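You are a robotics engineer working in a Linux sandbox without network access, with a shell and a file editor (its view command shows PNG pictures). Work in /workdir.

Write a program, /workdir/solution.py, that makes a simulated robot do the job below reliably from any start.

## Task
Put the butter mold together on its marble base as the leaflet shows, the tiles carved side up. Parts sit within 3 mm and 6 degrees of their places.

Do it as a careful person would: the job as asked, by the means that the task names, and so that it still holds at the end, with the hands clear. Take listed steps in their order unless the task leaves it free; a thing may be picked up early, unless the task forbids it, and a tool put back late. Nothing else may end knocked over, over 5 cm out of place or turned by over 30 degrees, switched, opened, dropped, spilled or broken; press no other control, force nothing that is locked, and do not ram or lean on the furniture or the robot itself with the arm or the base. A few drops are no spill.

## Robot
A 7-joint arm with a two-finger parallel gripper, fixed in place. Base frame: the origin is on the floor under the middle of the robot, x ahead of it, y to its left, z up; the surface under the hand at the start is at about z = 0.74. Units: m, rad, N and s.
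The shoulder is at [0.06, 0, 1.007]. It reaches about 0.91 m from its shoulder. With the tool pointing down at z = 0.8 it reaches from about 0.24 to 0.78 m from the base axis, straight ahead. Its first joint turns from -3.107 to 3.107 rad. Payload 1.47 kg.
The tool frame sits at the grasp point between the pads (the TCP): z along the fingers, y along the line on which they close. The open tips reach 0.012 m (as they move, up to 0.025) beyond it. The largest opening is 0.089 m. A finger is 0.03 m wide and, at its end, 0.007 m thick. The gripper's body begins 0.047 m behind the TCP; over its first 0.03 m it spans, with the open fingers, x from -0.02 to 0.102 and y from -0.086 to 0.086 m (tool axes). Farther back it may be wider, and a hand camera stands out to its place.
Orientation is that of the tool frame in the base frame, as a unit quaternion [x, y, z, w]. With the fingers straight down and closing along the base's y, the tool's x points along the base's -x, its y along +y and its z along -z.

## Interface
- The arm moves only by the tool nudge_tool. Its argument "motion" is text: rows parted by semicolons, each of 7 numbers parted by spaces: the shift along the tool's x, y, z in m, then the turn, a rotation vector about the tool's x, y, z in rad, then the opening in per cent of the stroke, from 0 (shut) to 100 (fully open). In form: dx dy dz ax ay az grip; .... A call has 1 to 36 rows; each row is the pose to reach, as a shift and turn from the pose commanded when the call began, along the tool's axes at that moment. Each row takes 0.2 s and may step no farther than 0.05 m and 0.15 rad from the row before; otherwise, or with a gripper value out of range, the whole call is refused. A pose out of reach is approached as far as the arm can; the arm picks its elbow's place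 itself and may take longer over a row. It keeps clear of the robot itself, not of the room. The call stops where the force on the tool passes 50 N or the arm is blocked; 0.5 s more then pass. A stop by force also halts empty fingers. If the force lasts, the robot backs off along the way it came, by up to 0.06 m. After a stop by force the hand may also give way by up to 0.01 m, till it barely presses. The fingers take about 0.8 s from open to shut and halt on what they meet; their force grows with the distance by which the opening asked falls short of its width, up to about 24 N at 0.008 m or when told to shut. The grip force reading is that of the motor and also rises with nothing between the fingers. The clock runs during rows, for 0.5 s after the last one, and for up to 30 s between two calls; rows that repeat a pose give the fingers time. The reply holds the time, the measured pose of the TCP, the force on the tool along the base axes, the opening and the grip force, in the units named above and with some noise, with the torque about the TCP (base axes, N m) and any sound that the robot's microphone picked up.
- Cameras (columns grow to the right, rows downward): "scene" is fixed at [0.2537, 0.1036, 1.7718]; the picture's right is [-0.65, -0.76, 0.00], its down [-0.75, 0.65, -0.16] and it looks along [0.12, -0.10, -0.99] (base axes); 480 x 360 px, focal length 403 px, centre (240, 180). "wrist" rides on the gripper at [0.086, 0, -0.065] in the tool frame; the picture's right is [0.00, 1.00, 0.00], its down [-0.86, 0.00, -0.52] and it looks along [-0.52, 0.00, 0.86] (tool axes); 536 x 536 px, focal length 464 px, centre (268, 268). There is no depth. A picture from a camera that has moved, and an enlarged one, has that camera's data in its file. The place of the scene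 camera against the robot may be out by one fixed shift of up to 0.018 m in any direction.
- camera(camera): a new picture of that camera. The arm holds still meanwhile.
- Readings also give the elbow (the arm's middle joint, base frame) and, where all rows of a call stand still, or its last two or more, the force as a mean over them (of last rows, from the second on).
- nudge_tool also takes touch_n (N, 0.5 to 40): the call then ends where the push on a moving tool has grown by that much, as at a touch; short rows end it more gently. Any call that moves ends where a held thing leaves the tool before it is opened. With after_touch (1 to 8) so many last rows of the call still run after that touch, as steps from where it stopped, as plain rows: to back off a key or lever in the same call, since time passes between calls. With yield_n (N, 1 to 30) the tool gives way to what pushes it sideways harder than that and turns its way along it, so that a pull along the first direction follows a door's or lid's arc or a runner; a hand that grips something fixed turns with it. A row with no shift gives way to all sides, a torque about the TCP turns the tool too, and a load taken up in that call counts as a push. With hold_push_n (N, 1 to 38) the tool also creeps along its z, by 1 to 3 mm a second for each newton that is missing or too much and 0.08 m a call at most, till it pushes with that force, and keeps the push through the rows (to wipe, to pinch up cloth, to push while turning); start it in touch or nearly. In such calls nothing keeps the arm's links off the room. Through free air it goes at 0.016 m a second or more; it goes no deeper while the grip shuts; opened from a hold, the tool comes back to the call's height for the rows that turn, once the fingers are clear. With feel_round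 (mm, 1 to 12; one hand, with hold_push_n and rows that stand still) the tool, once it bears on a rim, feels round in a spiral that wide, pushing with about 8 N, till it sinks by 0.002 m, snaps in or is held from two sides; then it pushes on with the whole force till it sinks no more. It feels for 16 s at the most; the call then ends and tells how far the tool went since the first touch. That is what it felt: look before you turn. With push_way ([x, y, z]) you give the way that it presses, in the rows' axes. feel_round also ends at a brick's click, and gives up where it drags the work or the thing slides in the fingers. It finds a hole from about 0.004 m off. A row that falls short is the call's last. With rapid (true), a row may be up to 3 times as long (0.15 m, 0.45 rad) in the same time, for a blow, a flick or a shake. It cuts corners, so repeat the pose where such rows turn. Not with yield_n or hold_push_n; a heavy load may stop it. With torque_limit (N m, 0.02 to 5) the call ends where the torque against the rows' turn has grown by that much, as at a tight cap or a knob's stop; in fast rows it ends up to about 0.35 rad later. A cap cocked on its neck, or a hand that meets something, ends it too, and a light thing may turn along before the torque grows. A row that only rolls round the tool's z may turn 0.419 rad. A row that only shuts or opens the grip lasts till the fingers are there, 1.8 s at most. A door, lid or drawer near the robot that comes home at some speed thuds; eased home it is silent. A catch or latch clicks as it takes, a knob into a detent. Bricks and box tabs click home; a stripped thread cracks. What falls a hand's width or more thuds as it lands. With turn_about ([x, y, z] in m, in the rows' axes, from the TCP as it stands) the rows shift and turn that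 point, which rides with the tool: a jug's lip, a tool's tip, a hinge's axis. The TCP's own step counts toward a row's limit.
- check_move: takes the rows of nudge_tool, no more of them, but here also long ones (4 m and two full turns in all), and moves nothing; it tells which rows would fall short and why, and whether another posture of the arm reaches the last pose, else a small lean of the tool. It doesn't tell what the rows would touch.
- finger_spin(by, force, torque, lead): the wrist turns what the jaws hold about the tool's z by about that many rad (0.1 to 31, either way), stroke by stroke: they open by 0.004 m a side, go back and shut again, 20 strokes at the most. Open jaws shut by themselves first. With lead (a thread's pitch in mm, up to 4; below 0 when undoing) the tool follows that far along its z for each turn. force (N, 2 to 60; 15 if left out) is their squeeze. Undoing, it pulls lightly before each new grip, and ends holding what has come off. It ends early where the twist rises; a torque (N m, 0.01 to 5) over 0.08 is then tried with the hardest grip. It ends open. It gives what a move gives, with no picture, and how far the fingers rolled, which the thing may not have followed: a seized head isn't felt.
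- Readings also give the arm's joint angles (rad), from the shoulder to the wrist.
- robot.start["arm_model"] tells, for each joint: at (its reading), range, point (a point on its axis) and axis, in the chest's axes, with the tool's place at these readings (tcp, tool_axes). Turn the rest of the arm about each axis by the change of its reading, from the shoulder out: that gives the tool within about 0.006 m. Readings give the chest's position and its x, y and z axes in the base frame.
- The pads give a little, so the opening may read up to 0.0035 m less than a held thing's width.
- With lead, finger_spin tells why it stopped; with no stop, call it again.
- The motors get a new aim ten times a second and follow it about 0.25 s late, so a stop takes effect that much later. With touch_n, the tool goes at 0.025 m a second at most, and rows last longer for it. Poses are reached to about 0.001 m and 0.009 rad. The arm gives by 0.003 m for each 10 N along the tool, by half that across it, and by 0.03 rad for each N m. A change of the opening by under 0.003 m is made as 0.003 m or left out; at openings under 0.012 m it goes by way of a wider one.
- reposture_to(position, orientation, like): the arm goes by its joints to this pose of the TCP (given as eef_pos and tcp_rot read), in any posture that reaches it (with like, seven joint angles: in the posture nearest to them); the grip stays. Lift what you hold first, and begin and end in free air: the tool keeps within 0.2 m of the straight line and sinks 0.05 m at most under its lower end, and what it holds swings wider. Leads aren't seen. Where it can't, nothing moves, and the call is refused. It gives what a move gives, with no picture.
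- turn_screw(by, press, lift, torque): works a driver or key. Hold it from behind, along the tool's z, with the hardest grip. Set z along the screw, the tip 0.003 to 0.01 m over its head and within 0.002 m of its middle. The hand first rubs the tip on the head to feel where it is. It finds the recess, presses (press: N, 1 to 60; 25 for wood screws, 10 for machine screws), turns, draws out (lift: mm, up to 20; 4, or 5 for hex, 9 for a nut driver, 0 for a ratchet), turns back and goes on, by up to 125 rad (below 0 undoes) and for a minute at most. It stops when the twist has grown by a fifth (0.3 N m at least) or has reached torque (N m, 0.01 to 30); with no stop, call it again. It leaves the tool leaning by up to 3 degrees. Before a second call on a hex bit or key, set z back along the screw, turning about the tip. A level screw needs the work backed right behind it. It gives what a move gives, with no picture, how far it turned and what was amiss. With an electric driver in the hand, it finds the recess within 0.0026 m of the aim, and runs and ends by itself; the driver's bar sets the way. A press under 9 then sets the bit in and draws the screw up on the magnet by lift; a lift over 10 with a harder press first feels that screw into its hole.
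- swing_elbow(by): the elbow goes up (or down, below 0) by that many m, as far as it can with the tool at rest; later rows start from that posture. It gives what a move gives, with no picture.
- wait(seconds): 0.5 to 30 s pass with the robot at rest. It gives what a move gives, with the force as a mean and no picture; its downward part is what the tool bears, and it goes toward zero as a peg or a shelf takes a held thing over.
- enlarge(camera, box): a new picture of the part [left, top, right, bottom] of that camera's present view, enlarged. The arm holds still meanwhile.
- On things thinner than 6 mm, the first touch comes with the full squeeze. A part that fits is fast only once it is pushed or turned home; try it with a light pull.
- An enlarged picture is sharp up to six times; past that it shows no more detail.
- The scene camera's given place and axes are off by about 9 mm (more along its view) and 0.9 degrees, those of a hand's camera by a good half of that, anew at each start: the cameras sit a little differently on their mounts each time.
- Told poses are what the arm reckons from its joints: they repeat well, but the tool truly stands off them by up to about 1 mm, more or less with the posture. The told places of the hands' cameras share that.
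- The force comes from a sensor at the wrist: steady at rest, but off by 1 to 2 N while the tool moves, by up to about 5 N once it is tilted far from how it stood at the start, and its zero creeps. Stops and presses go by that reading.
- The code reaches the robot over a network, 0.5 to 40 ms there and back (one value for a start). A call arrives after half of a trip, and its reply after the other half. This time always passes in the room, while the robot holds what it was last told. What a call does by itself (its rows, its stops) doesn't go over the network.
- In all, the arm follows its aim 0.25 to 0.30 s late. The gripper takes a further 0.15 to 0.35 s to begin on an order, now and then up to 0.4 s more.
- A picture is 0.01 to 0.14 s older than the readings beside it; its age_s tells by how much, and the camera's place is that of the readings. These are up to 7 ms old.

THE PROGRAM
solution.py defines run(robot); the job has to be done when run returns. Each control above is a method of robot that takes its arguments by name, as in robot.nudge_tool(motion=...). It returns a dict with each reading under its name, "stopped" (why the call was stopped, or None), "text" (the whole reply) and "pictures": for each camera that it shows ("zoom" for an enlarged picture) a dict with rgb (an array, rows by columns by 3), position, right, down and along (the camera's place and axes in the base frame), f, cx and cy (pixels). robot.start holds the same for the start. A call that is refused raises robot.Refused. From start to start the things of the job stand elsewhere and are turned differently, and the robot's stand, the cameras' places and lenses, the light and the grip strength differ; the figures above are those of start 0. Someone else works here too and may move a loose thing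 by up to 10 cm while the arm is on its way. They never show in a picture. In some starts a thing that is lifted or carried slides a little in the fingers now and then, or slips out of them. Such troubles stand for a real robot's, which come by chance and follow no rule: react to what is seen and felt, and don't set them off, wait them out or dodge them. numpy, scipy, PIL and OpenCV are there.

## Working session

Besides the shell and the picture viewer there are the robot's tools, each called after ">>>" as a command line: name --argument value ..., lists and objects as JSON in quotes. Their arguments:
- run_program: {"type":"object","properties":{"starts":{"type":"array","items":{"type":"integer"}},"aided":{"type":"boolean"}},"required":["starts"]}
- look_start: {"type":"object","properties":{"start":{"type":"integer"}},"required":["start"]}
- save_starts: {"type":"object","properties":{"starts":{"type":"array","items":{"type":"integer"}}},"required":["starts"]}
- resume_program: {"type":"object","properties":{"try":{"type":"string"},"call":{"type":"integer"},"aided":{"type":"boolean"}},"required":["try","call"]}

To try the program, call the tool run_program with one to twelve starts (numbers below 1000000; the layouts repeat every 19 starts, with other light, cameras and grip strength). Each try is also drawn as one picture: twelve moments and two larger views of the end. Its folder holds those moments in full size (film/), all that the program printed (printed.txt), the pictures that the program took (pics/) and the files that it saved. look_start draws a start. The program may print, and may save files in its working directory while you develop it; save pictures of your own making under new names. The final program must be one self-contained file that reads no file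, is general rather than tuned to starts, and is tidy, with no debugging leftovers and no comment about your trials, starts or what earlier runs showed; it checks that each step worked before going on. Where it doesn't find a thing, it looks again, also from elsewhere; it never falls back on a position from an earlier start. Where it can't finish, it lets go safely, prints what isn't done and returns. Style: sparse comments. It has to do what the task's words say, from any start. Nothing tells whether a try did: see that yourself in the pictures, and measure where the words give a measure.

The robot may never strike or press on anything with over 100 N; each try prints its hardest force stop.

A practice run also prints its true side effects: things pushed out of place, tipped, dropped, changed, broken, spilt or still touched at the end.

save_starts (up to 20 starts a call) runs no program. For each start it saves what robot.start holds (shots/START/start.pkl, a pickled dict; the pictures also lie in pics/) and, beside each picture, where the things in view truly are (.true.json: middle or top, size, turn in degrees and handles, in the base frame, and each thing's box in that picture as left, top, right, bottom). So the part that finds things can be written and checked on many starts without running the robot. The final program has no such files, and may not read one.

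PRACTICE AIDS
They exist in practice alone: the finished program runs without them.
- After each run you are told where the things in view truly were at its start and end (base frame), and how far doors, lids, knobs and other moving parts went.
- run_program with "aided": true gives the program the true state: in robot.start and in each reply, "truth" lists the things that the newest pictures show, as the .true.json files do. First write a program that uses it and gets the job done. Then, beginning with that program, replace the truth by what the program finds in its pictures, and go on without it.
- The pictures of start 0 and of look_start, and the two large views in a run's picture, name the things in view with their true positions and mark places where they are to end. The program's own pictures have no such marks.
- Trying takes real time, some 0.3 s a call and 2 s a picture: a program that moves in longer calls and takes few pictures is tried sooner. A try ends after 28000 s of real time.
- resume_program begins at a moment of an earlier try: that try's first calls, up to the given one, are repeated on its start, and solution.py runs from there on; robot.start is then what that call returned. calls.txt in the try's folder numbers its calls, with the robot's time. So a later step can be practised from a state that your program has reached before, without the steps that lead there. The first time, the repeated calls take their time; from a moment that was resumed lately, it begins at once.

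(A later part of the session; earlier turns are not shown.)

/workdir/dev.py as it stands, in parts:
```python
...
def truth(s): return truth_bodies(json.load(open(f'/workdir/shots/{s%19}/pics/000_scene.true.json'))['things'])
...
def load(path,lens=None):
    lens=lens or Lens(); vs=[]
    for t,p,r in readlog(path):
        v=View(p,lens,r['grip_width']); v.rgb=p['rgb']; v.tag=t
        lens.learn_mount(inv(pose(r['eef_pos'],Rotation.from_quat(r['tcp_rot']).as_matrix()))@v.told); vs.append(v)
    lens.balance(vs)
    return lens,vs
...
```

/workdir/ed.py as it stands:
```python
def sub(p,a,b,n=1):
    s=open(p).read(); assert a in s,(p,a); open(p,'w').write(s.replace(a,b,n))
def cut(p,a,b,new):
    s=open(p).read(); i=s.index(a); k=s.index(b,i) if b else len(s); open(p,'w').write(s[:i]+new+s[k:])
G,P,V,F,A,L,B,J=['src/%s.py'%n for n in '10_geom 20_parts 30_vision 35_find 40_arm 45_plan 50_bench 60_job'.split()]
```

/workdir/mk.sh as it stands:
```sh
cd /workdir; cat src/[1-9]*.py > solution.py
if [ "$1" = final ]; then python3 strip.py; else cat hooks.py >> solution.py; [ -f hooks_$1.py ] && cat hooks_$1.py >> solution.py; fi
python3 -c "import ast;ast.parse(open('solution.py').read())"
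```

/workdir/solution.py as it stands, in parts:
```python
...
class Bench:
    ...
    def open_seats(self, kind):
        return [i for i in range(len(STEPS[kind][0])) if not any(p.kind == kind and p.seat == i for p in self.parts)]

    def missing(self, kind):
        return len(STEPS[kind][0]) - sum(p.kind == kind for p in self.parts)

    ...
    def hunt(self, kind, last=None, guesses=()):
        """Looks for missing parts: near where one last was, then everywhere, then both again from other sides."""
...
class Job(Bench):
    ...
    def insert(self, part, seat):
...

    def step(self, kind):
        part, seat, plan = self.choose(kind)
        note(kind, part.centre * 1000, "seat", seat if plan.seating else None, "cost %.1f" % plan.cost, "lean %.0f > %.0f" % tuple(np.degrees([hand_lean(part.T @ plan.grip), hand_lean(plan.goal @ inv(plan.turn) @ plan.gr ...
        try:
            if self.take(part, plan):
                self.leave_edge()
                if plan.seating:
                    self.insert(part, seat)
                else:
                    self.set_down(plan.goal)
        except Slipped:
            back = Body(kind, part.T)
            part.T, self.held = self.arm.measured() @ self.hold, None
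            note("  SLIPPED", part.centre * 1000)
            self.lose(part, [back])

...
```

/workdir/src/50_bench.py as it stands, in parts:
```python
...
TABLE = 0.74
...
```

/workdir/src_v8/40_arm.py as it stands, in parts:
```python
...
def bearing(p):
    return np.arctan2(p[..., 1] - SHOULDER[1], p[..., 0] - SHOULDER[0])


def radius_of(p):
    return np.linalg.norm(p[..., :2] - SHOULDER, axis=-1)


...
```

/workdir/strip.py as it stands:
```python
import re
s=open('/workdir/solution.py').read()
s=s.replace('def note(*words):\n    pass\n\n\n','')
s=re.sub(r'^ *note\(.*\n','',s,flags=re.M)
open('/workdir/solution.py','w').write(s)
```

>>> save_starts --starts '[260,261,262,263,264,265,266,267,268,269,270,271,272,273,274,275,276,277,278,279]'

```text
shots/260: start.pkl, pics/000_scene.true.json, pics/000_wrist.true.json
shots/261: start.pkl, pics/000_scene.true.json, pics/000_wrist.true.json
shots/262: start.pkl, pics/000_scene.true.json, pics/000_wrist.true.json
shots/263: start.pkl, pics/000_scene.true.json, pics/000_wrist.true.json
shots/264: start.pkl, pics/000_scene.true.json, pics/000_wrist.true.json
shots/265: start.pkl, pics/000_scene.true.json, pics/000_wrist.true.json
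shots/266: start.pkl, pics/000_scene.true.json, pics/000_wrist.true.json
shots/267: start.pkl, pics/000_scene.true.json, pics/000_wrist.true.json
shots/268: start.pkl, pics/000_scene.true.json, pics/000_wrist.true.json
shots/269: start.pkl, pics/000_scene.true.json, pics/000_wrist.true.json
shots/270: start.pkl, pics/000_scene.true.json, pics/000_wrist.true.json
shots/271: start.pkl, pics/000_scene.true.json, pics/000_wrist.true.json
shots/272: start.pkl, pics/000_scene.true.json, pics/000_wrist.true.json
shots/273: start.pkl, pics/000_scene.true.json, pics/000_wrist.true.json
shots/274: start.pkl, pics/000_scene.true.json, pics/000_wrist.true.json
shots/275: start.pkl, pics/000_scene.true.json, pics/000_wrist.true.json
shots/276: start.pkl, pics/000_scene.true.json, pics/000_wrist.true.json
shots/277: start.pkl, pics/000_scene.true.json, pics/000_wrist.true.json
shots/278: start.pkl, pics/000_scene.true.json, pics/000_wrist.true.json
shots/279: start.pkl, pics/000_scene.true.json, pics/000_wrist.true.json
```

>>> save_starts --starts '[280,281,282,283,284,285,286,287,288,289,290,291,292,293,294,295,296,297,298,299]'

```text
shots/280: start.pkl, pics/000_scene.true.json, pics/000_wrist.true.json
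shots/281: start.pkl, pics/000_scene.true.json, pics/000_wrist.true.json
shots/282: start.pkl, pics/000_scene.true.json, pics/000_wrist.true.json
shots/283: start.pkl, pics/000_scene.true.json, pics/000_wrist.true.json
shots/284: start.pkl, pics/000_scene.true.json, pics/000_wrist.true.json
shots/285: start.pkl, pics/000_scene.true.json, pics/000_wrist.true.json
shots/286: start.pkl, pics/000_scene.true.json, pics/000_wrist.true.json
shots/287: start.pkl, pics/000_scene.true.json, pics/000_wrist.true.json
shots/288: start.pkl, pics/000_scene.true.json, pics/000_wrist.true.json
shots/289: start.pkl, pics/000_scene.true.json, pics/000_wrist.true.json
shots/290: start.pkl, pics/000_scene.true.json, pics/000_wrist.true.json
shots/291: start.pkl, pics/000_scene.true.json, pics/000_wrist.true.json
shots/292: start.pkl, pics/000_scene.true.json, pics/000_wrist.true.json
shots/293: start.pkl, pics/000_scene.true.json, pics/000_wrist.true.json
shots/294: start.pkl, pics/000_scene.true.json, pics/000_wrist.true.json
shots/295: start.pkl, pics/000_scene.true.json, pics/000_wrist.true.json
shots/296: start.pkl, pics/000_scene.true.json, pics/000_wrist.true.json
shots/297: start.pkl, pics/000_scene.true.json, pics/000_wrist.true.json
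shots/298: start.pkl, pics/000_scene.true.json, pics/000_wrist.true.json
shots/299: start.pkl, pics/000_scene.true.json, pics/000_wrist.true.json
```

```bash
cd /workdir && cat > /tmp/ext.py <<'EOF'
exec(open('/workdir/dev.py').read())
import os
R={}
for d in glob.glob('runs/*_start*')+glob.glob('shots/*'):
    s=int(d.split('start')[1].split('_')[0]) if 'start' in d else int(d.split('/')[1])
    if s in R or not os.path.exists(d+'/pics/000_scene.json') or s<38: continue
    c=json.load(open(d+'/pics/000_scene.json')); w=json.load(open(d+'/pics/000_wrist.json'))
    eye,axis=np.array(c['position']),np.array(c['along'])
    sight = eye + np.outer(np.arange(0.3, 2.5, 0.01), axis)
    mid=bearing(sight[np.hypot(sight[:, 2] - TABLE - 0.06, 0.4 * (radius_of(sight) - 0.52)).argmin()])
    base=[b for b in truth(s) if b.kind=='base'][0].centre
    im=np.asarray(Image.open(d+'/pics/000_wrist.png').convert('RGB'),np.float32)
    g=im.mean(2); br=(g>np.median(g))&(im.max(2)<250)
    if br.sum()<100: br=g>0
    ch=np.median(-np.diff(np.log(im+3),axis=2)[br],0)
    noise=np.median(np.abs(g-cv2.medianBlur(g,3))[br]+0)*1.0+np.abs(g-cv2.GaussianBlur(g,(0,0),1))[br].clip(0,6).mean()
    gx=np.hypot(cv2.Sobel(g,5,1,0),cv2.Sobel(g,5,0,1)); g2=cv2.GaussianBlur(g,(0,0),2); gx2=np.hypot(cv2.Sobel(g2,5,1,0),cv2.Sobel(g2,5,0,1))
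    sharp=np.percentile(gx,99.8)/np.percentile(gx2,99.8)
    p=np.array(w['position'])
    R[s]=dict(off=mid-bearing(base),bright=np.percentile(g,85),sat=(im.max(2)>=253).mean(),rg=ch[0],gb=ch[1],noise=noise,sharp=sharp,f=w['f'],hand=bearing(p)-bearing(base),hz=p[2],hr=radius_of(p),n=im.shape[0])
for k in next(iter(R.values())):
    o=sorted(R,key=lambda s:R[s][k])
    fm=lambda l:' '.join('%d:%.2f'%(s,R[s][k]) for s in l)
    print(k,'|',fm(o[:5]),'... |',fm(o[-5:]))
print(len(R))
EOF
python3 /tmp/ext.py
```

```text
off | 124:-0.38 159:-0.35 276:-0.35 295:-0.34 260:-0.27 ... | 217:0.13 270:0.13 243:0.13 133:0.17 214:0.18
bright | 126:54.67 132:85.00 296:90.33 55:93.00 250:94.33 ... | 53:200.00 152:203.67 44:204.33 255:223.67 239:225.33
sat | 126:0.00 69:0.00 113:0.00 120:0.00 160:0.00 ... | 152:0.06 254:0.06 279:0.07 83:0.08 239:0.12
rg | 110:-0.07 241:-0.01 255:0.01 100:0.01 86:0.01 ... | 39:0.12 81:0.12 126:0.13 122:0.14 235:0.23
gb | 255:0.01 242:0.03 241:0.04 229:0.04 93:0.04 ... | 296:0.24 269:0.25 262:0.25 250:0.26 132:0.26
noise | 221:0.92 268:0.93 91:0.96 208:0.98 269:0.99 ... | 86:2.64 251:2.64 77:2.68 281:2.68 100:2.89
sharp | 268:1.37 262:1.49 91:1.53 78:1.53 116:1.55 ... | 158:3.41 289:3.42 202:3.46 84:3.47 242:3.64
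f | 44:464.10 139:464.10 88:464.10 141:464.10 114:464.10 ... | 260:464.10 228:464.10 240:464.10 247:464.10 241:464.10
hand | 123:-1.33 161:-1.31 118:-1.27 220:-1.25 45:-1.23 ... | 38:0.81 293:0.82 135:0.82 278:0.85 231:0.87
hz | 291:1.05 38:1.05 123:1.05 232:1.05 49:1.05 ... | 126:1.16 239:1.16 238:1.16 130:1.16 100:1.16
hr | 100:0.24 209:0.24 106:0.24 87:0.25 239:0.25 ... | 154:0.46 223:0.47 248:0.47 69:0.48 56:0.51
n | 44:536.00 139:536.00 88:536.00 141:536.00 114:536.00 ... | 260:536.00 228:536.00 240:536.00 247:536.00 241:536.00
195
```

```bash
cd /workdir && sh mk.sh
```

```text
(no output)
```

>>> run_program --starts '[159,276,239,235,296,268,262,255,214]'

```text
start 159: the program ran to its end; ended at 549 s after 285 calls; force stops 0; side effects: none; picture: runs/039_start159/film.png
truly, at the start (base frame, m): marble mold base middle [0.488, 0.079, 0.758], turned 149.0 degrees; carved tile middle [0.48, 0.233, 0.748], turned 100.0 degrees; carved tile middle [0.573, 0.341, 0.748], turned 67.0 degrees; carved tile middle [0.644, 0.339, 0.748], turned -18.0 degrees; grooved side middle [0.365, 0.387, 0.764], turned -77.0 degrees; grooved side middle [0.292, 0.095, 0.764], turned -99.0 degrees; end board middle [0.593, -0.162, 0.769], turned -101.0 degrees; end board middle [0.585, -0.202, 0.769], turned -101.0 degrees; thin divider middle [0.577, -0.241, 0.769], turned -101.0 degrees; thin divider middle [0.569, -0.28, 0.769], turned -101.0 degrees; pinned clamp middle [0.33, -0.132, 0.755], turned 94.0 degrees; pinned clamp middle [0.38, -0.28, 0.755], turned 149.0 degrees; triple presser middle [0.458, -0.265, 0.769], turned 104.0 degrees
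truly, at the end (base frame, m): marble mold base middle [0.488, 0.079, 0.758], turned 149.0 degrees; grooved side middle [0.502, 0.103, 0.786], turned -31.0 degrees; grooved side middle [0.474, 0.056, 0.786], turned 149.0 degrees; end board middle [0.551, 0.042, 0.786], turned -31.0 degrees; end board middle [0.426, 0.117, 0.786], turned -31.0 degrees; thin divider middle [0.509, 0.067, 0.786], turned -31.0 degrees; thin divider middle [0.468, 0.091, 0.786], turned -31.0 degrees; pinned clamp middle [0.412, 0.125, 0.807], turned 149.0 degrees; pinned clamp middle [0.565, 0.034, 0.807], turned -31.0 degrees; triple presser middle [0.488, 0.078, 0.804], turned 149.0 degrees; leaflet middle [0.77, -0.013, 0.873], turned -85.0 degrees
truly, parts that move: red mailer right inner wall turns from 90 (shut) to 0 (open) degrees: 0 at the start, 0 to 0 on the way, 0 at the end; red mailer right wall top turns from 90 (shut) to 0 (open) degrees: 0 at the start, 0 to 0 on the way, 0 at the end

start 276: the program ran to its end; ended at 503 s after 262 calls; force stops 0; side effects: none; picture: runs/039_start276/film.png
truly, at the start (base frame, m): marble mold base middle [0.425, -0.045, 0.758], turned -93.0 degrees; carved tile middle [0.675, 0.092, 0.748], turned 131.0 degrees; carved tile middle [0.243, 0.15, 0.748], turned 50.0 degrees; carved tile middle [0.469, -0.221, 0.748], turned 25.0 degrees; grooved side middle [0.496, 0.205, 0.764], turned -113.0 degrees; grooved side middle [0.286, -0.187, 0.764], turned 96.0 degrees; end board middle [0.493, -0.321, 0.769], turned -112.0 degrees; end board middle [0.478, -0.358, 0.769], turned -112.0 degrees; thin divider middle [0.463, -0.395, 0.769], turned -112.0 degrees; thin divider middle [0.448, -0.432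, 0.769], turned -112.0 degrees; pinned clamp middle [0.405, -0.22, 0.755], turned 2.0 degrees; pinned clamp middle [0.526, -0.429, 0.755], turned 81.0 degrees; triple presser middle [0.288, -0.438, 0.769], turned 51.0 degrees; leaflet middle [0.709, -0.226, 0.873], turned -94.0 degrees; slotted holder middle [0.456, -0.414, 0.748], turned -112.0 degrees
truly, at the end (base frame, m): marble mold base middle [0.425, -0.045, 0.758], turned -93.0 degrees; grooved side middle [0.453, -0.047, 0.786], turned -93.0 degrees; grooved side middle [0.397, -0.044, 0.786], turned 87.0 degrees; end board middle [0.429, 0.028, 0.786], turned -93.0 degrees; end board middle [0.421, -0.117, 0.786], turned -93.0 degrees; thin divider middle [0.427, -0.022, 0.786], turned -93.0 degrees; thin divider middle [0.424, -0.068, 0.786], turned -93.0 degrees; pinned clamp middle [0.42, -0.134, 0.807], turned 87.0 degrees; pinned clamp middle [0.43, 0.043, 0.807], turned 87.0 degrees; triple presser middle [0.425, -0.045, 0.804], turned 87.0 degrees; leaflet middle [0.709, -0.226, 0.873], turned -94.0 degrees
truly, parts that move: red mailer right inner wall turns from 90 (shut) to 0 (open) degrees: 0 at the start, 0 to 0 on the way, 0 at the end

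start 239: the program ran to its end; ended at 659 s after 300 calls; force stops 0; side effects: none; picture: runs/039_start239/film.png
truly, at the start (base frame, m): marble mold base middle [0.438, 0.38, 0.758], turned -42.0 degrees; carved tile middle [0.259, 0.661, 0.748], turned -48.0 degrees; carved tile middle [0.488, 0.511, 0.748], turned 85.0 degrees; carved tile middle [0.331, 0.236, 0.748], turned 27.0 degrees; grooved side middle [0.362, 0.568, 0.764], turned 50.0 degrees; grooved side middle [0.196, 0.459, 0.764], turned 140.0 degrees; end board middle [0.605, 0.249, 0.769], turned -45.0 degrees; end board middle [0.633, 0.221, 0.769], turned -45.0 degrees; thin divider middle [0.662, 0.192, 0.769], turned -45.0 degrees; thin divider middle [0.69, 0.164, 0.769], turned -45.0 degrees; pinned clamp middle [0.582, 0.447, 0.755], turned 159.0 degrees; pinned clamp middle [0.468, 0.155, 0.755], turned 152.0 degrees; triple presser middle [0.571, 0.11, 0.769], turned 114.0 degrees
truly, at the end (base frame, m): marble mold base middle [0.438, 0.38, 0.758], turned -42.0 degrees; grooved side middle [0.457, 0.4, 0.786], turned -42.0 degrees; grooved side middle [0.42, 0.359, 0.786], turned 138.0 degrees; end board middle [0.385, 0.429, 0.786], turned -42.0 degrees; end board middle [0.492, 0.331, 0.786], turned -42.0 degrees; thin divider middle [0.421, 0.396, 0.786], turned -42.0 degrees; thin divider middle [0.456, 0.364, 0.786], turned -42.0 degrees; pinned clamp middle [0.373, 0.44, 0.807], turned 138.0 degrees; pinned clamp middle [0.504, 0.32, 0.807], turned 138.0 degrees; triple presser middle [0.439, 0.38, 0.804], turned 138.0 degrees; leaflet middle [0.699, 0.577, 0.873], turned -39.0 degrees; slotted holder middle [0.675, 0.179, 0.748], turned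 -45.0 degrees
truly, parts that move: red mailer right inner wall turns from 90 (shut) to 0 (open) degrees: 0 at the start, 0 to 0 on the way, 0 at the end; red mailer right wall top turns from 90 (shut) to 0 (open) degrees: 0 at the start, 0 to 0 on the way, 0 at the end

start 235: the program ran to its end; ended at 461 s after 236 calls; force stops 0; side effects: none; picture: runs/039_start235/film.png
truly, at the start (base frame, m): marble mold base middle [0.488, 0.079, 0.758], turned 149.0 degrees; carved tile middle [0.48, 0.233, 0.748], turned 100.0 degrees; carved tile middle [0.573, 0.341, 0.748], turned 67.0 degrees; carved tile middle [0.644, 0.339, 0.748], turned -18.0 degrees; grooved side middle [0.365, 0.387, 0.764], turned -77.0 degrees; grooved side middle [0.292, 0.095, 0.764], turned -99.0 degrees; end board middle [0.593, -0.162, 0.769], turned -101.0 degrees; end board middle [0.585, -0.202, 0.769], turned -101.0 degrees; thin divider middle [0.577, -0.241, 0.769], turned -101.0 degrees; thin divider middle [0.569, -0.28, 0.769], turned -101.0 degrees; pinned clamp middle [0.33, -0.132, 0.755], turned 94.0 degrees; pinned clamp middle [0.38, -0.28, 0.755], turned 149.0 degrees; triple presser middle [0.458, -0.265, 0.769], turned 104.0 degrees; leaflet middle [0.77, -0.013, 0.873], turned -85.0 degrees; slotted holder middle [0.573, -0.26, 0.748], turned -101.0 degrees
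truly, at the end (base frame, m): marble mold base middle [0.488, 0.079, 0.758], turned 149.0 degrees; grooved side middle [0.503, 0.103, 0.786], turned -31.0 degrees; grooved side middle [0.474, 0.055, 0.786], turned 149.0 degrees; end board middle [0.551, 0.042, 0.786], turned -31.0 degrees; end board middle [0.426, 0.117, 0.786], turned -31.0 degrees; thin divider middle [0.509, 0.067, 0.786], turned -31.0 degrees; thin divider middle [0.469, 0.091, 0.786], turned -31.0 degrees; pinned clamp middle [0.412, 0.125, 0.807], turned 149.0 degrees; pinned clamp middle [0.565, 0.033, 0.807], turned -31.0 degrees; triple presser middle [0.489, 0.079, 0.804], turned 149.0 degrees; leaflet middle [0.77, -0.013, 0.873], turned -85.0 degrees
truly, parts that move: red mailer right inner wall turns from 90 (shut) to 0 (open) degrees: 0 at the start, 0 to 0 on the way, 0 at the end; red mailer right wall top turns from 90 (shut) to 0 (open) degrees: 0 at the start, 0 to 0 on the way, 0 at the end

start 296: the program ran to its end; ended at 479 s after 243 calls; force stops 0; side effects: none; picture: runs/039_start296/film.png
truly, at the start (base frame, m): marble mold base middle [0.438, 0.38, 0.758], turned -42.0 degrees; carved tile middle [0.259, 0.661, 0.748], turned -48.0 degrees; carved tile middle [0.488, 0.511, 0.748], turned 85.0 degrees; carved tile middle [0.331, 0.236, 0.748], turned 27.0 degrees; grooved side middle [0.362, 0.568, 0.764], turned 50.0 degrees; grooved side middle [0.196, 0.459, 0.764], turned 140.0 degrees; end board middle [0.605, 0.249, 0.769], turned -45.0 degrees; end board middle [0.633, 0.221, 0.769], turned -45.0 degrees; thin divider middle [0.662, 0.192, 0.769], turned -45.0 degrees; thin divider middle [0.69, 0.164, 0.769],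 turned -45.0 degrees; pinned clamp middle [0.582, 0.447, 0.755], turned 159.0 degrees; pinned clamp middle [0.468, 0.155, 0.755], turned 152.0 degrees; triple presser middle [0.571, 0.11, 0.769], turned 114.0 degrees
truly, at the end (base frame, m): marble mold base middle [0.438, 0.38, 0.758], turned -42.0 degrees; grooved side middle [0.456, 0.401, 0.786], turned -42.0 degrees; grooved side middle [0.419, 0.36, 0.786], turned 138.0 degrees; end board middle [0.384, 0.429, 0.786], turned -43.0 degrees; end board middle [0.492, 0.332, 0.786], turned -42.0 degrees; thin divider middle [0.421, 0.396, 0.786], turned -42.0 degrees; thin divider middle [0.456, 0.365, 0.786], turned -42.0 degrees; pinned clamp middle [0.372, 0.44, 0.807], turned 138.0 degrees; pinned clamp middle [0.503, 0.321, 0.807], turned 138.0 degrees; triple presser middle [0.438, 0.38, 0.804], turned 138.0 degrees; leaflet middle [0.699, 0.577, 0.873], turned -39.0 degrees; slotted holder middle [0.676, 0.178, 0.748], turned -45.0 degrees

start 268: the program ran to its end; ended at 468 s after 243 calls; force stops 0; side effects: none; picture: runs/039_start268/film.png
truly, at the start (base frame, m): marble mold base middle [0.354, 0.524, 0.758], turned -139.0 degrees; carved tile middle [0.56, 0.407, 0.748], turned -129.0 degrees; carved tile middle [0.128, 0.467, 0.748], turned -35.0 degrees; carved tile middle [0.202, 0.56, 0.748], turned 161.0 degrees; grooved side middle [0.249, 0.342, 0.764], turned 117.0 degrees; grooved side middle [0.159, 0.732, 0.764], turned -87.0 degrees; end board middle [0.493, 0.32, 0.769], turned -38.0 degrees; end board middle [0.525, 0.296, 0.769], turned -38.0 degrees; thin divider middle [0.556, 0.271, 0.769], turned -38.0 degrees; thin divider middle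 [0.588, 0.247, 0.769], turned -38.0 degrees; pinned clamp middle [0.709, 0.301, 0.755], turned 74.0 degrees; pinned clamp middle [0.638, 0.132, 0.755], turned 69.0 degrees; triple presser middle [0.518, 0.116, 0.769], turned -18.0 degrees; slotted holder middle [0.572, 0.259, 0.748], turned -38.0 degrees
truly, at the end (base frame, m): marble mold base middle [0.354, 0.525, 0.758], turned -139.0 degrees; grooved side middle [0.336, 0.545, 0.786], turned 41.0 degrees; grooved side middle [0.372, 0.504, 0.786], turned -139.0 degrees; end board middle [0.3, 0.477, 0.786], turned 41.0 degrees; end board middle [0.409, 0.572, 0.786], turned 41.0 degrees; thin divider middle [0.337, 0.509, 0.786], turned 41.0 degrees; thin divider middle [0.372, 0.54, 0.786], turned 41.0 degrees; pinned clamp middle [0.422, 0.583, 0.807], turned 41.0 degrees; pinned clamp middle [0.287, 0.466, 0.807], turned 41.0 degrees; triple presser middle [0.355, 0.525, 0.804], turned 41.0 degrees; leaflet middle [0.513, 0.713, 0.873], turned -46.0 degrees
truly, parts that move: red mailer right inner wall turns from 90 (shut) to 0 (open) degrees: 0 at the start, 0 to 0 on the way, 0 at the end

start 262: the program ran to its end; ended at 523 s after 265 calls; force stops 0; side effects: none; picture: runs/039_start262/film.png
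truly, at the start (base frame, m): marble mold base middle [0.322, 0.4, 0.758], turned -49.0 degrees; carved tile middle [0.212, 0.603, 0.748], turned 11.0 degrees; carved tile middle [0.21, 0.304, 0.748], turned -161.0 degrees; carved tile middle [0.275, 0.795, 0.748], turned -9.0 degrees; grooved side middle [0.067, 0.468, 0.764], turned -27.0 degrees; grooved side middle [0.342, 0.579, 0.764], turned -52.0 degrees; end board middle [0.512, 0.292, 0.769], turned -32.0 degrees; end board middle [0.546, 0.271, 0.769], turned -32.0 degrees; thin divider middle [0.58, 0.25, 0.769], turned -32.0 degrees; thin divider middle [0.613, 0.228, 0.769], turned -32.0 degrees; pinned clamp middle [0.507, 0.063, 0.755], turned -127.0 degrees; pinned clamp middle [0.498, 0.191, 0.755], turned -160.0 degrees; triple presser middle [0.417, 0.15, 0.769], turned -23.0 degrees; slotted holder middle [0.597, 0.239, 0.748], turned -32.0 degrees
truly, at the end (base frame, m): marble mold base middle [0.322, 0.4, 0.758], turned -49.0 degrees; grooved side middle [0.301, 0.382, 0.786], turned 131.0 degrees; grooved side middle [0.342, 0.419, 0.786], turned -49.0 degrees; end board middle [0.274, 0.455, 0.786], turned -49.0 degrees; end board middle [0.37, 0.346, 0.786], turned -49.0 degrees; thin divider middle [0.306, 0.419, 0.786], turned -49.0 degrees; thin divider middle [0.337, 0.383, 0.786], turned -49.0 degrees; pinned clamp middle [0.263, 0.468, 0.807], turned 132.0 degrees; pinned clamp middle [0.38, 0.334, 0.807], turned 131.0 degrees; triple presser middle [0.322, 0.401, 0.804], turned -49.0 degrees; leaflet middle [0.537, 0.605, 0.873], turned -41.0 degrees; slotted holder middle [0.596, 0.239, 0.748], turned -32.0 degrees

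start 255: the program ran to its end; ended at 434 s after 225 calls; force stops 0; side effects: none; picture: runs/039_start255/film.png
truly, at the start (base frame, m): marble mold base middle [0.47, -0.01, 0.758], turned -90.0 degrees; carved tile middle [0.576, 0.284, 0.748], turned -2.0 degrees; carved tile middle [0.583, 0.035, 0.748], turned -126.0 degrees; carved tile middle [0.596, -0.055, 0.748], turned -9.0 degrees; grooved side middle [0.431, 0.296, 0.764], turned 78.0 degrees; grooved side middle [0.338, 0.232, 0.764], turned -100.0 degrees; end board middle [0.484, -0.201, 0.769], turned -90.0 degrees; end board middle [0.484, -0.241, 0.769], turned -90.0 degrees; thin divider middle [0.484, -0.281, 0.769], turned -90.0 degrees; thin divider middle [0.485, -0.321, 0.769], turned -90.0 degrees; pinned clamp middle [0.331, -0.213, 0.755], turned 161.0 degrees; pinned clamp middle [0.598, -0.209, 0.755], turned -67.0 degrees; triple presser middle [0.337, -0.046, 0.769], turned 126.0 degrees; leaflet middle [0.752, 0.051, 0.873], turned -87.0 degrees; thyme box middle [0.449, 0.505, 0.749], turned 175.0 degrees
truly, at the end (base frame, m): marble mold base middle [0.47, -0.01, 0.758], turned -90.0 degrees; grooved side middle [0.497, -0.009, 0.786], turned -90.0 degrees; grooved side middle [0.442, -0.009, 0.786], turned 90.0 degrees; end board middle [0.47, 0.063, 0.786], turned -90.0 degrees; end board middle [0.47, -0.082, 0.786], turned -90.0 degrees; thin divider middle [0.47, 0.014, 0.786], turned -90.0 degrees; thin divider middle [0.47, -0.033, 0.786], turned -90.0 degrees; pinned clamp middle [0.47, 0.08, 0.807], turned 90.0 degrees; pinned clamp middle [0.469, -0.099, 0.807], turned -90.0 degrees; triple presser middle [0.47, -0.01, 0.804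], turned 90.0 degrees; leaflet middle [0.752, 0.051, 0.873], turned -87.0 degrees; slotted holder middle [0.484, -0.3, 0.748], turned -90.0 degrees

start 214: the program ran to its end; ended at 445 s after 222 calls; force stops 0; side effects: none; picture: runs/039_start214/film.png
truly, at the start (base frame, m): marble mold base middle [0.501, 0.106, 0.758], turned -19.0 degrees; carved tile middle [0.312, 0.194, 0.748], turned 3.0 degrees; carved tile middle [0.663, 0.286, 0.748], turned 33.0 degrees; carved tile middle [0.543, 0.282, 0.748], turned 150.0 degrees; grooved side middle [0.467, 0.399, 0.764], turned -74.0 degrees; grooved side middle [0.35, 0.397, 0.764], turned -88.0 degrees; end board middle [0.513, -0.057, 0.769], turned -88.0 degrees; end board middle [0.515, -0.097, 0.769], turned -88.0 degrees; thin divider middle [0.516, -0.137, 0.769], turned -88.0 degrees; thin divider middle [0.517, -0.177, 0.769], turned -88.0 degrees; pinned clamp middle [0.619, -0.154, 0.755], turned -121.0 degrees; pinned clamp middle [0.44, -0.069, 0.755], turned -6.0 degrees; triple presser middle [0.33, -0.047, 0.769], turned -177.0 degrees; slotted holder middle [0.517, -0.157, 0.748], turned -88.0 degrees; leaflet middle [0.784, 0.015, 0.873], turned -90.0 degrees
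truly, at the end (base frame, m): marble mold base middle [0.501, 0.106, 0.758], turned -19.0 degrees; grooved side middle [0.51, 0.132, 0.786], turned -19.0 degrees; grooved side middle [0.492, 0.08, 0.786], turned 161.0 degrees; end board middle [0.433, 0.13, 0.786], turned -19.0 degrees; end board middle [0.57, 0.083, 0.786], turned 162.0 degrees; thin divider middle [0.523, 0.098, 0.786], turned 162.0 degrees; thin divider middle [0.479, 0.114, 0.786], turned 161.0 degrees; pinned clamp middle [0.585, 0.078, 0.807], turned -19.0 degrees; pinned clamp middle [0.416, 0.135, 0.807], turned -19.0 degrees; triple presser middle [0.501, 0.106, 0.804], turned 162.0 degrees; leaflet middle [0.784, 0.015, 0.873], turned -90.0 degrees; slotted holder middle [0.517, -0.158, 0.748], turned -88.0 degrees
```

```bash
cd /workdir && N=12 python3 sm.py 034 | grep -v inland
```

```text
(no output)
```

```bash
cd /workdir && rm -rf src_v9 && cp -r src src_v9 && N=30 python3 sm.py 039 | grep -v "inland\|WIDE" | cut -c1-190
```

```text
== 039_start296 takes 14 felt  elbow 4 seen 0.61 pinch 0.62 seat 0.83 multi 0 mold 0.8 wall 771 MB314 
    end[50] seen [-1.1 0.5 -0. -0.6 2.1 20.6] 0.64
    [54] found end [605.5 248.2 767.3] up [ 0. -0. 1.] 0.95
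    clamp[71] seen [-1.8 0.4 -0.3 -0.3 0.7 -5.1] 0.61
    [75] found clamp [468.3 154.3 753.3] up [ 0. -0. 1.] 0.97
    clamp[76] seen [-1.3 0.3 -0.3 -0.4 0.5 -0.6] 0.64
== 039_start255 takes 12 felt sid,div elbow 2 seen 0.75 pinch 0.61 seat 0.79 multi 1 wall 753 MB346 
== 039_start214 takes 12 felt end elbow 3 seen 0.88 pinch 0.68 seat 0.76 multi 1 mold 0.61 wall 753 MB347 
== 039_start268 takes 12 felt til,til,sid,end,div,div,cla elbow 1 seen 0.82 pinch 0.61 seat 0.81 multi 1 mold 0.58 wall 823 MB341 
    [37] side [159.1 732.2 763.5] seat 1 cost 0.5 lean 15 > 15 +z +z w13 t 199.6
== 039_start235 takes 12 felt til,sid,end,end,end,div,div elbow 3 seen 0.87 pinch 0.6 seat 0.76 multi 1 wall 824 MB309 
== 039_start276 takes 13 felt til,sid,div elbow 6 seen 0.78 pinch 0.6 seat 0.79 multi 1 wall 835 MB320 
    [8] RECENTRED -0.4701790596040478 -0.14456153680785744
    tile[38] SLID
    end[61] hold 0.48 0.39 wide [-0.3 -0. -3.4 -0.3 -3.3 -0.1] 0.84 0.87
    end[61] SLID
    clamp[73] approach stopped [-0.4 0.1 -0.2] [-2.3 -0.3 -0.9]
== 039_start262 takes 14 felt til,til,til,sid,div elbow 4 seen 0.59 pinch 0.62 seat 0.74 multi 1 wall 866 MB337 
    [25] tile [276.4 795.6 747.2] seat None cost 3.1 lean 30 > 30 +z +z w41 t 144.8
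    clamp[74] seen [-0.3 0.3 0.1 0.5 0.7 -3.5] 0.59
    [77] found clamp [508.4 61. 755.2] up [0. 0. 1.] 0.87
    presser[91] seated 0.74 0.89 4 free [ 0.2 -0.3 -0.2 -6.1 -1.2 1.7] 0.75
== 039_start159 takes 13 felt til,sid,end,end,div,div,cla elbow 3 seen 0.72 pinch 0.52 seat 0.67 multi 1 mold 0.64 wall 924 MB324 
    [8] RECENTRED -0.16989459589462882 0.1758414533168968
    side[42] stopped: stopped in row 7: the held thing left the tool; the commanded pose is now the measured one [ 0.1 0.2 -0.4] 0.0
    [46] found side [380.5 385.6 764.1] up [-0. -0. 1.] 0.91
    side[55] hold 0.3 0.11 wide [-0.8 -0.1 -3.7 -1.2 -6.8 2.3] 0.69 0.65
    side[55] SLID
    divider[71] SLID
    presser[98] SLID
== 039_start239 takes 17 felt div,cla elbow 7 seen -1.27 pinch 0.58 seat 0.73 multi 3 mold 0.6 wall 983 MB320 
    tile[16] wrong width 0.0
    tile[17] seen [ 0. 0. 0. 0. 0. -0.] -1.27
    [21] found tile [550.4 508.8 747.7] up [0. 0. 1.] 0.97
    tile[23] stopped: stopped in row 9: the held thing left the tool; the commanded pose is now the measured one [-0.2 -0.4 0.3] 25.3
    [27] found tile [372.4 278.4 747.8] up [-0. -0. 1.] 0.92
    divider[65] stopped: stopped in row 5: the held thing left the tool; the commanded pose is now the measured one [ 0.1 -0.6 0.1] 0.0
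    [69] found divider [689.6 165.1 768.5] up [ 0. -0. 1.] 0.92
    divider[72] SLID
    clamp[80] seen [-0.4 0. 0.1 -0.3 0.7 1. ] 0.61
    [84] found clamp [467.1 154.8 754.8] up [ 0. -0. 1.] 0.98
    clamp[85] seen [-0.6 0.1 -0.2 -0.6 0.2 0.1] 0.62
    presser[109] seated 0.73 0.77 4 free [-0.2 0.2 -0. 28. -0.9 4.5] 0.76
```

```bash
cd /workdir && python3 - <<'EOF'
import sys; sys.path.insert(0,'/workdir')
from ed import *
sub(J,'''    def step(self, kind):
        part, seat, plan''','''    def step(self, kind):
        if self.missing(kind) == len(self.open_seats(kind)):
            self.hunt(kind)
        part, seat, plan''')
EOF
sh mk.sh final && python3 lint.py; awk 'length>120' solution.py; grep -n "note\b" solution.py; md5sum solution.py; cp solution.py final_v10.py; rm -rf src_v10; cp -r src src_v10; tail -62 solution.py
```

```text
unused __lt__
attrs set()
undefined k top
undefined axis top
undefined i top
7d6b2682474af637b291226b15626cc7  solution.py
        part, T = self.held, self.arm.measured() @ self.hold

        def effort(spot):
            tool = spot @ inv(self.hold)
            return (min(self.planner.posture(tool), 50) + np.linalg.norm(untwist(inv(T) @ spot))
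                    + self.planner.overhang(self.envelope(tool)) / 0.003)

        spots = self.planner.spots(part.kind, up_side(T), T[:3, 3], self.bodies())
        self.set_down(min(spots, key=effort, default=part.T))

    def step(self, kind):
        if self.missing(kind) == len(self.open_seats(kind)):
            self.hunt(kind)
        part, seat, plan = self.choose(kind)
        try:
            if self.take(part, plan):
                self.leave_edge()
                if plan.seating:
                    self.insert(part, seat)
                else:
                    self.set_down(plan.goal)
        except Slipped:
            back = Body(kind, part.T)
            part.T, self.held = self.arm.measured() @ self.hold, None
            self.lose(part, [back])

    def work(self):
        self.survey()
        for kind in STEPS:
            self.hunt(kind)
        for kind in STEPS:
            for _ in range(TAKES_PER_PART * len(STEPS[kind][0])):
                if self.open_seats(kind):
                    self.step(kind)
            if self.open_seats(kind):
                raise Stuck("the next %s would not go in" % NAMES[kind])
        self.inspect()

    def inspect(self):
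        """A last look at the whole mold."""
        for view in self.around(self.base.centre + 0.04 * Z, 0.3, 1):
            if not self.fit_mold(view):
                print("The finished mold does not look as it should.")

    def withdraw(self):
        """Lets go of whatever is held and takes the hand away."""
        try:
            if self.held:
                self.put_aside()
        except Slipped:
            self.held = None
        self.move(self.rise(0.05) or [self.arm.aim])


def run(robot):
    job = Job(robot)
    try:
        job.work()
    except (Stuck, robot.Refused) as trouble:
        left = ["%d x %s" % (len(job.open_seats(kind)), NAMES[kind]) for kind in STEPS if job.open_seats(kind)]
        print("Not finished, because %s. Still to be placed: %s." % (trouble, ", ".join(left)))
    job.withdraw()
```

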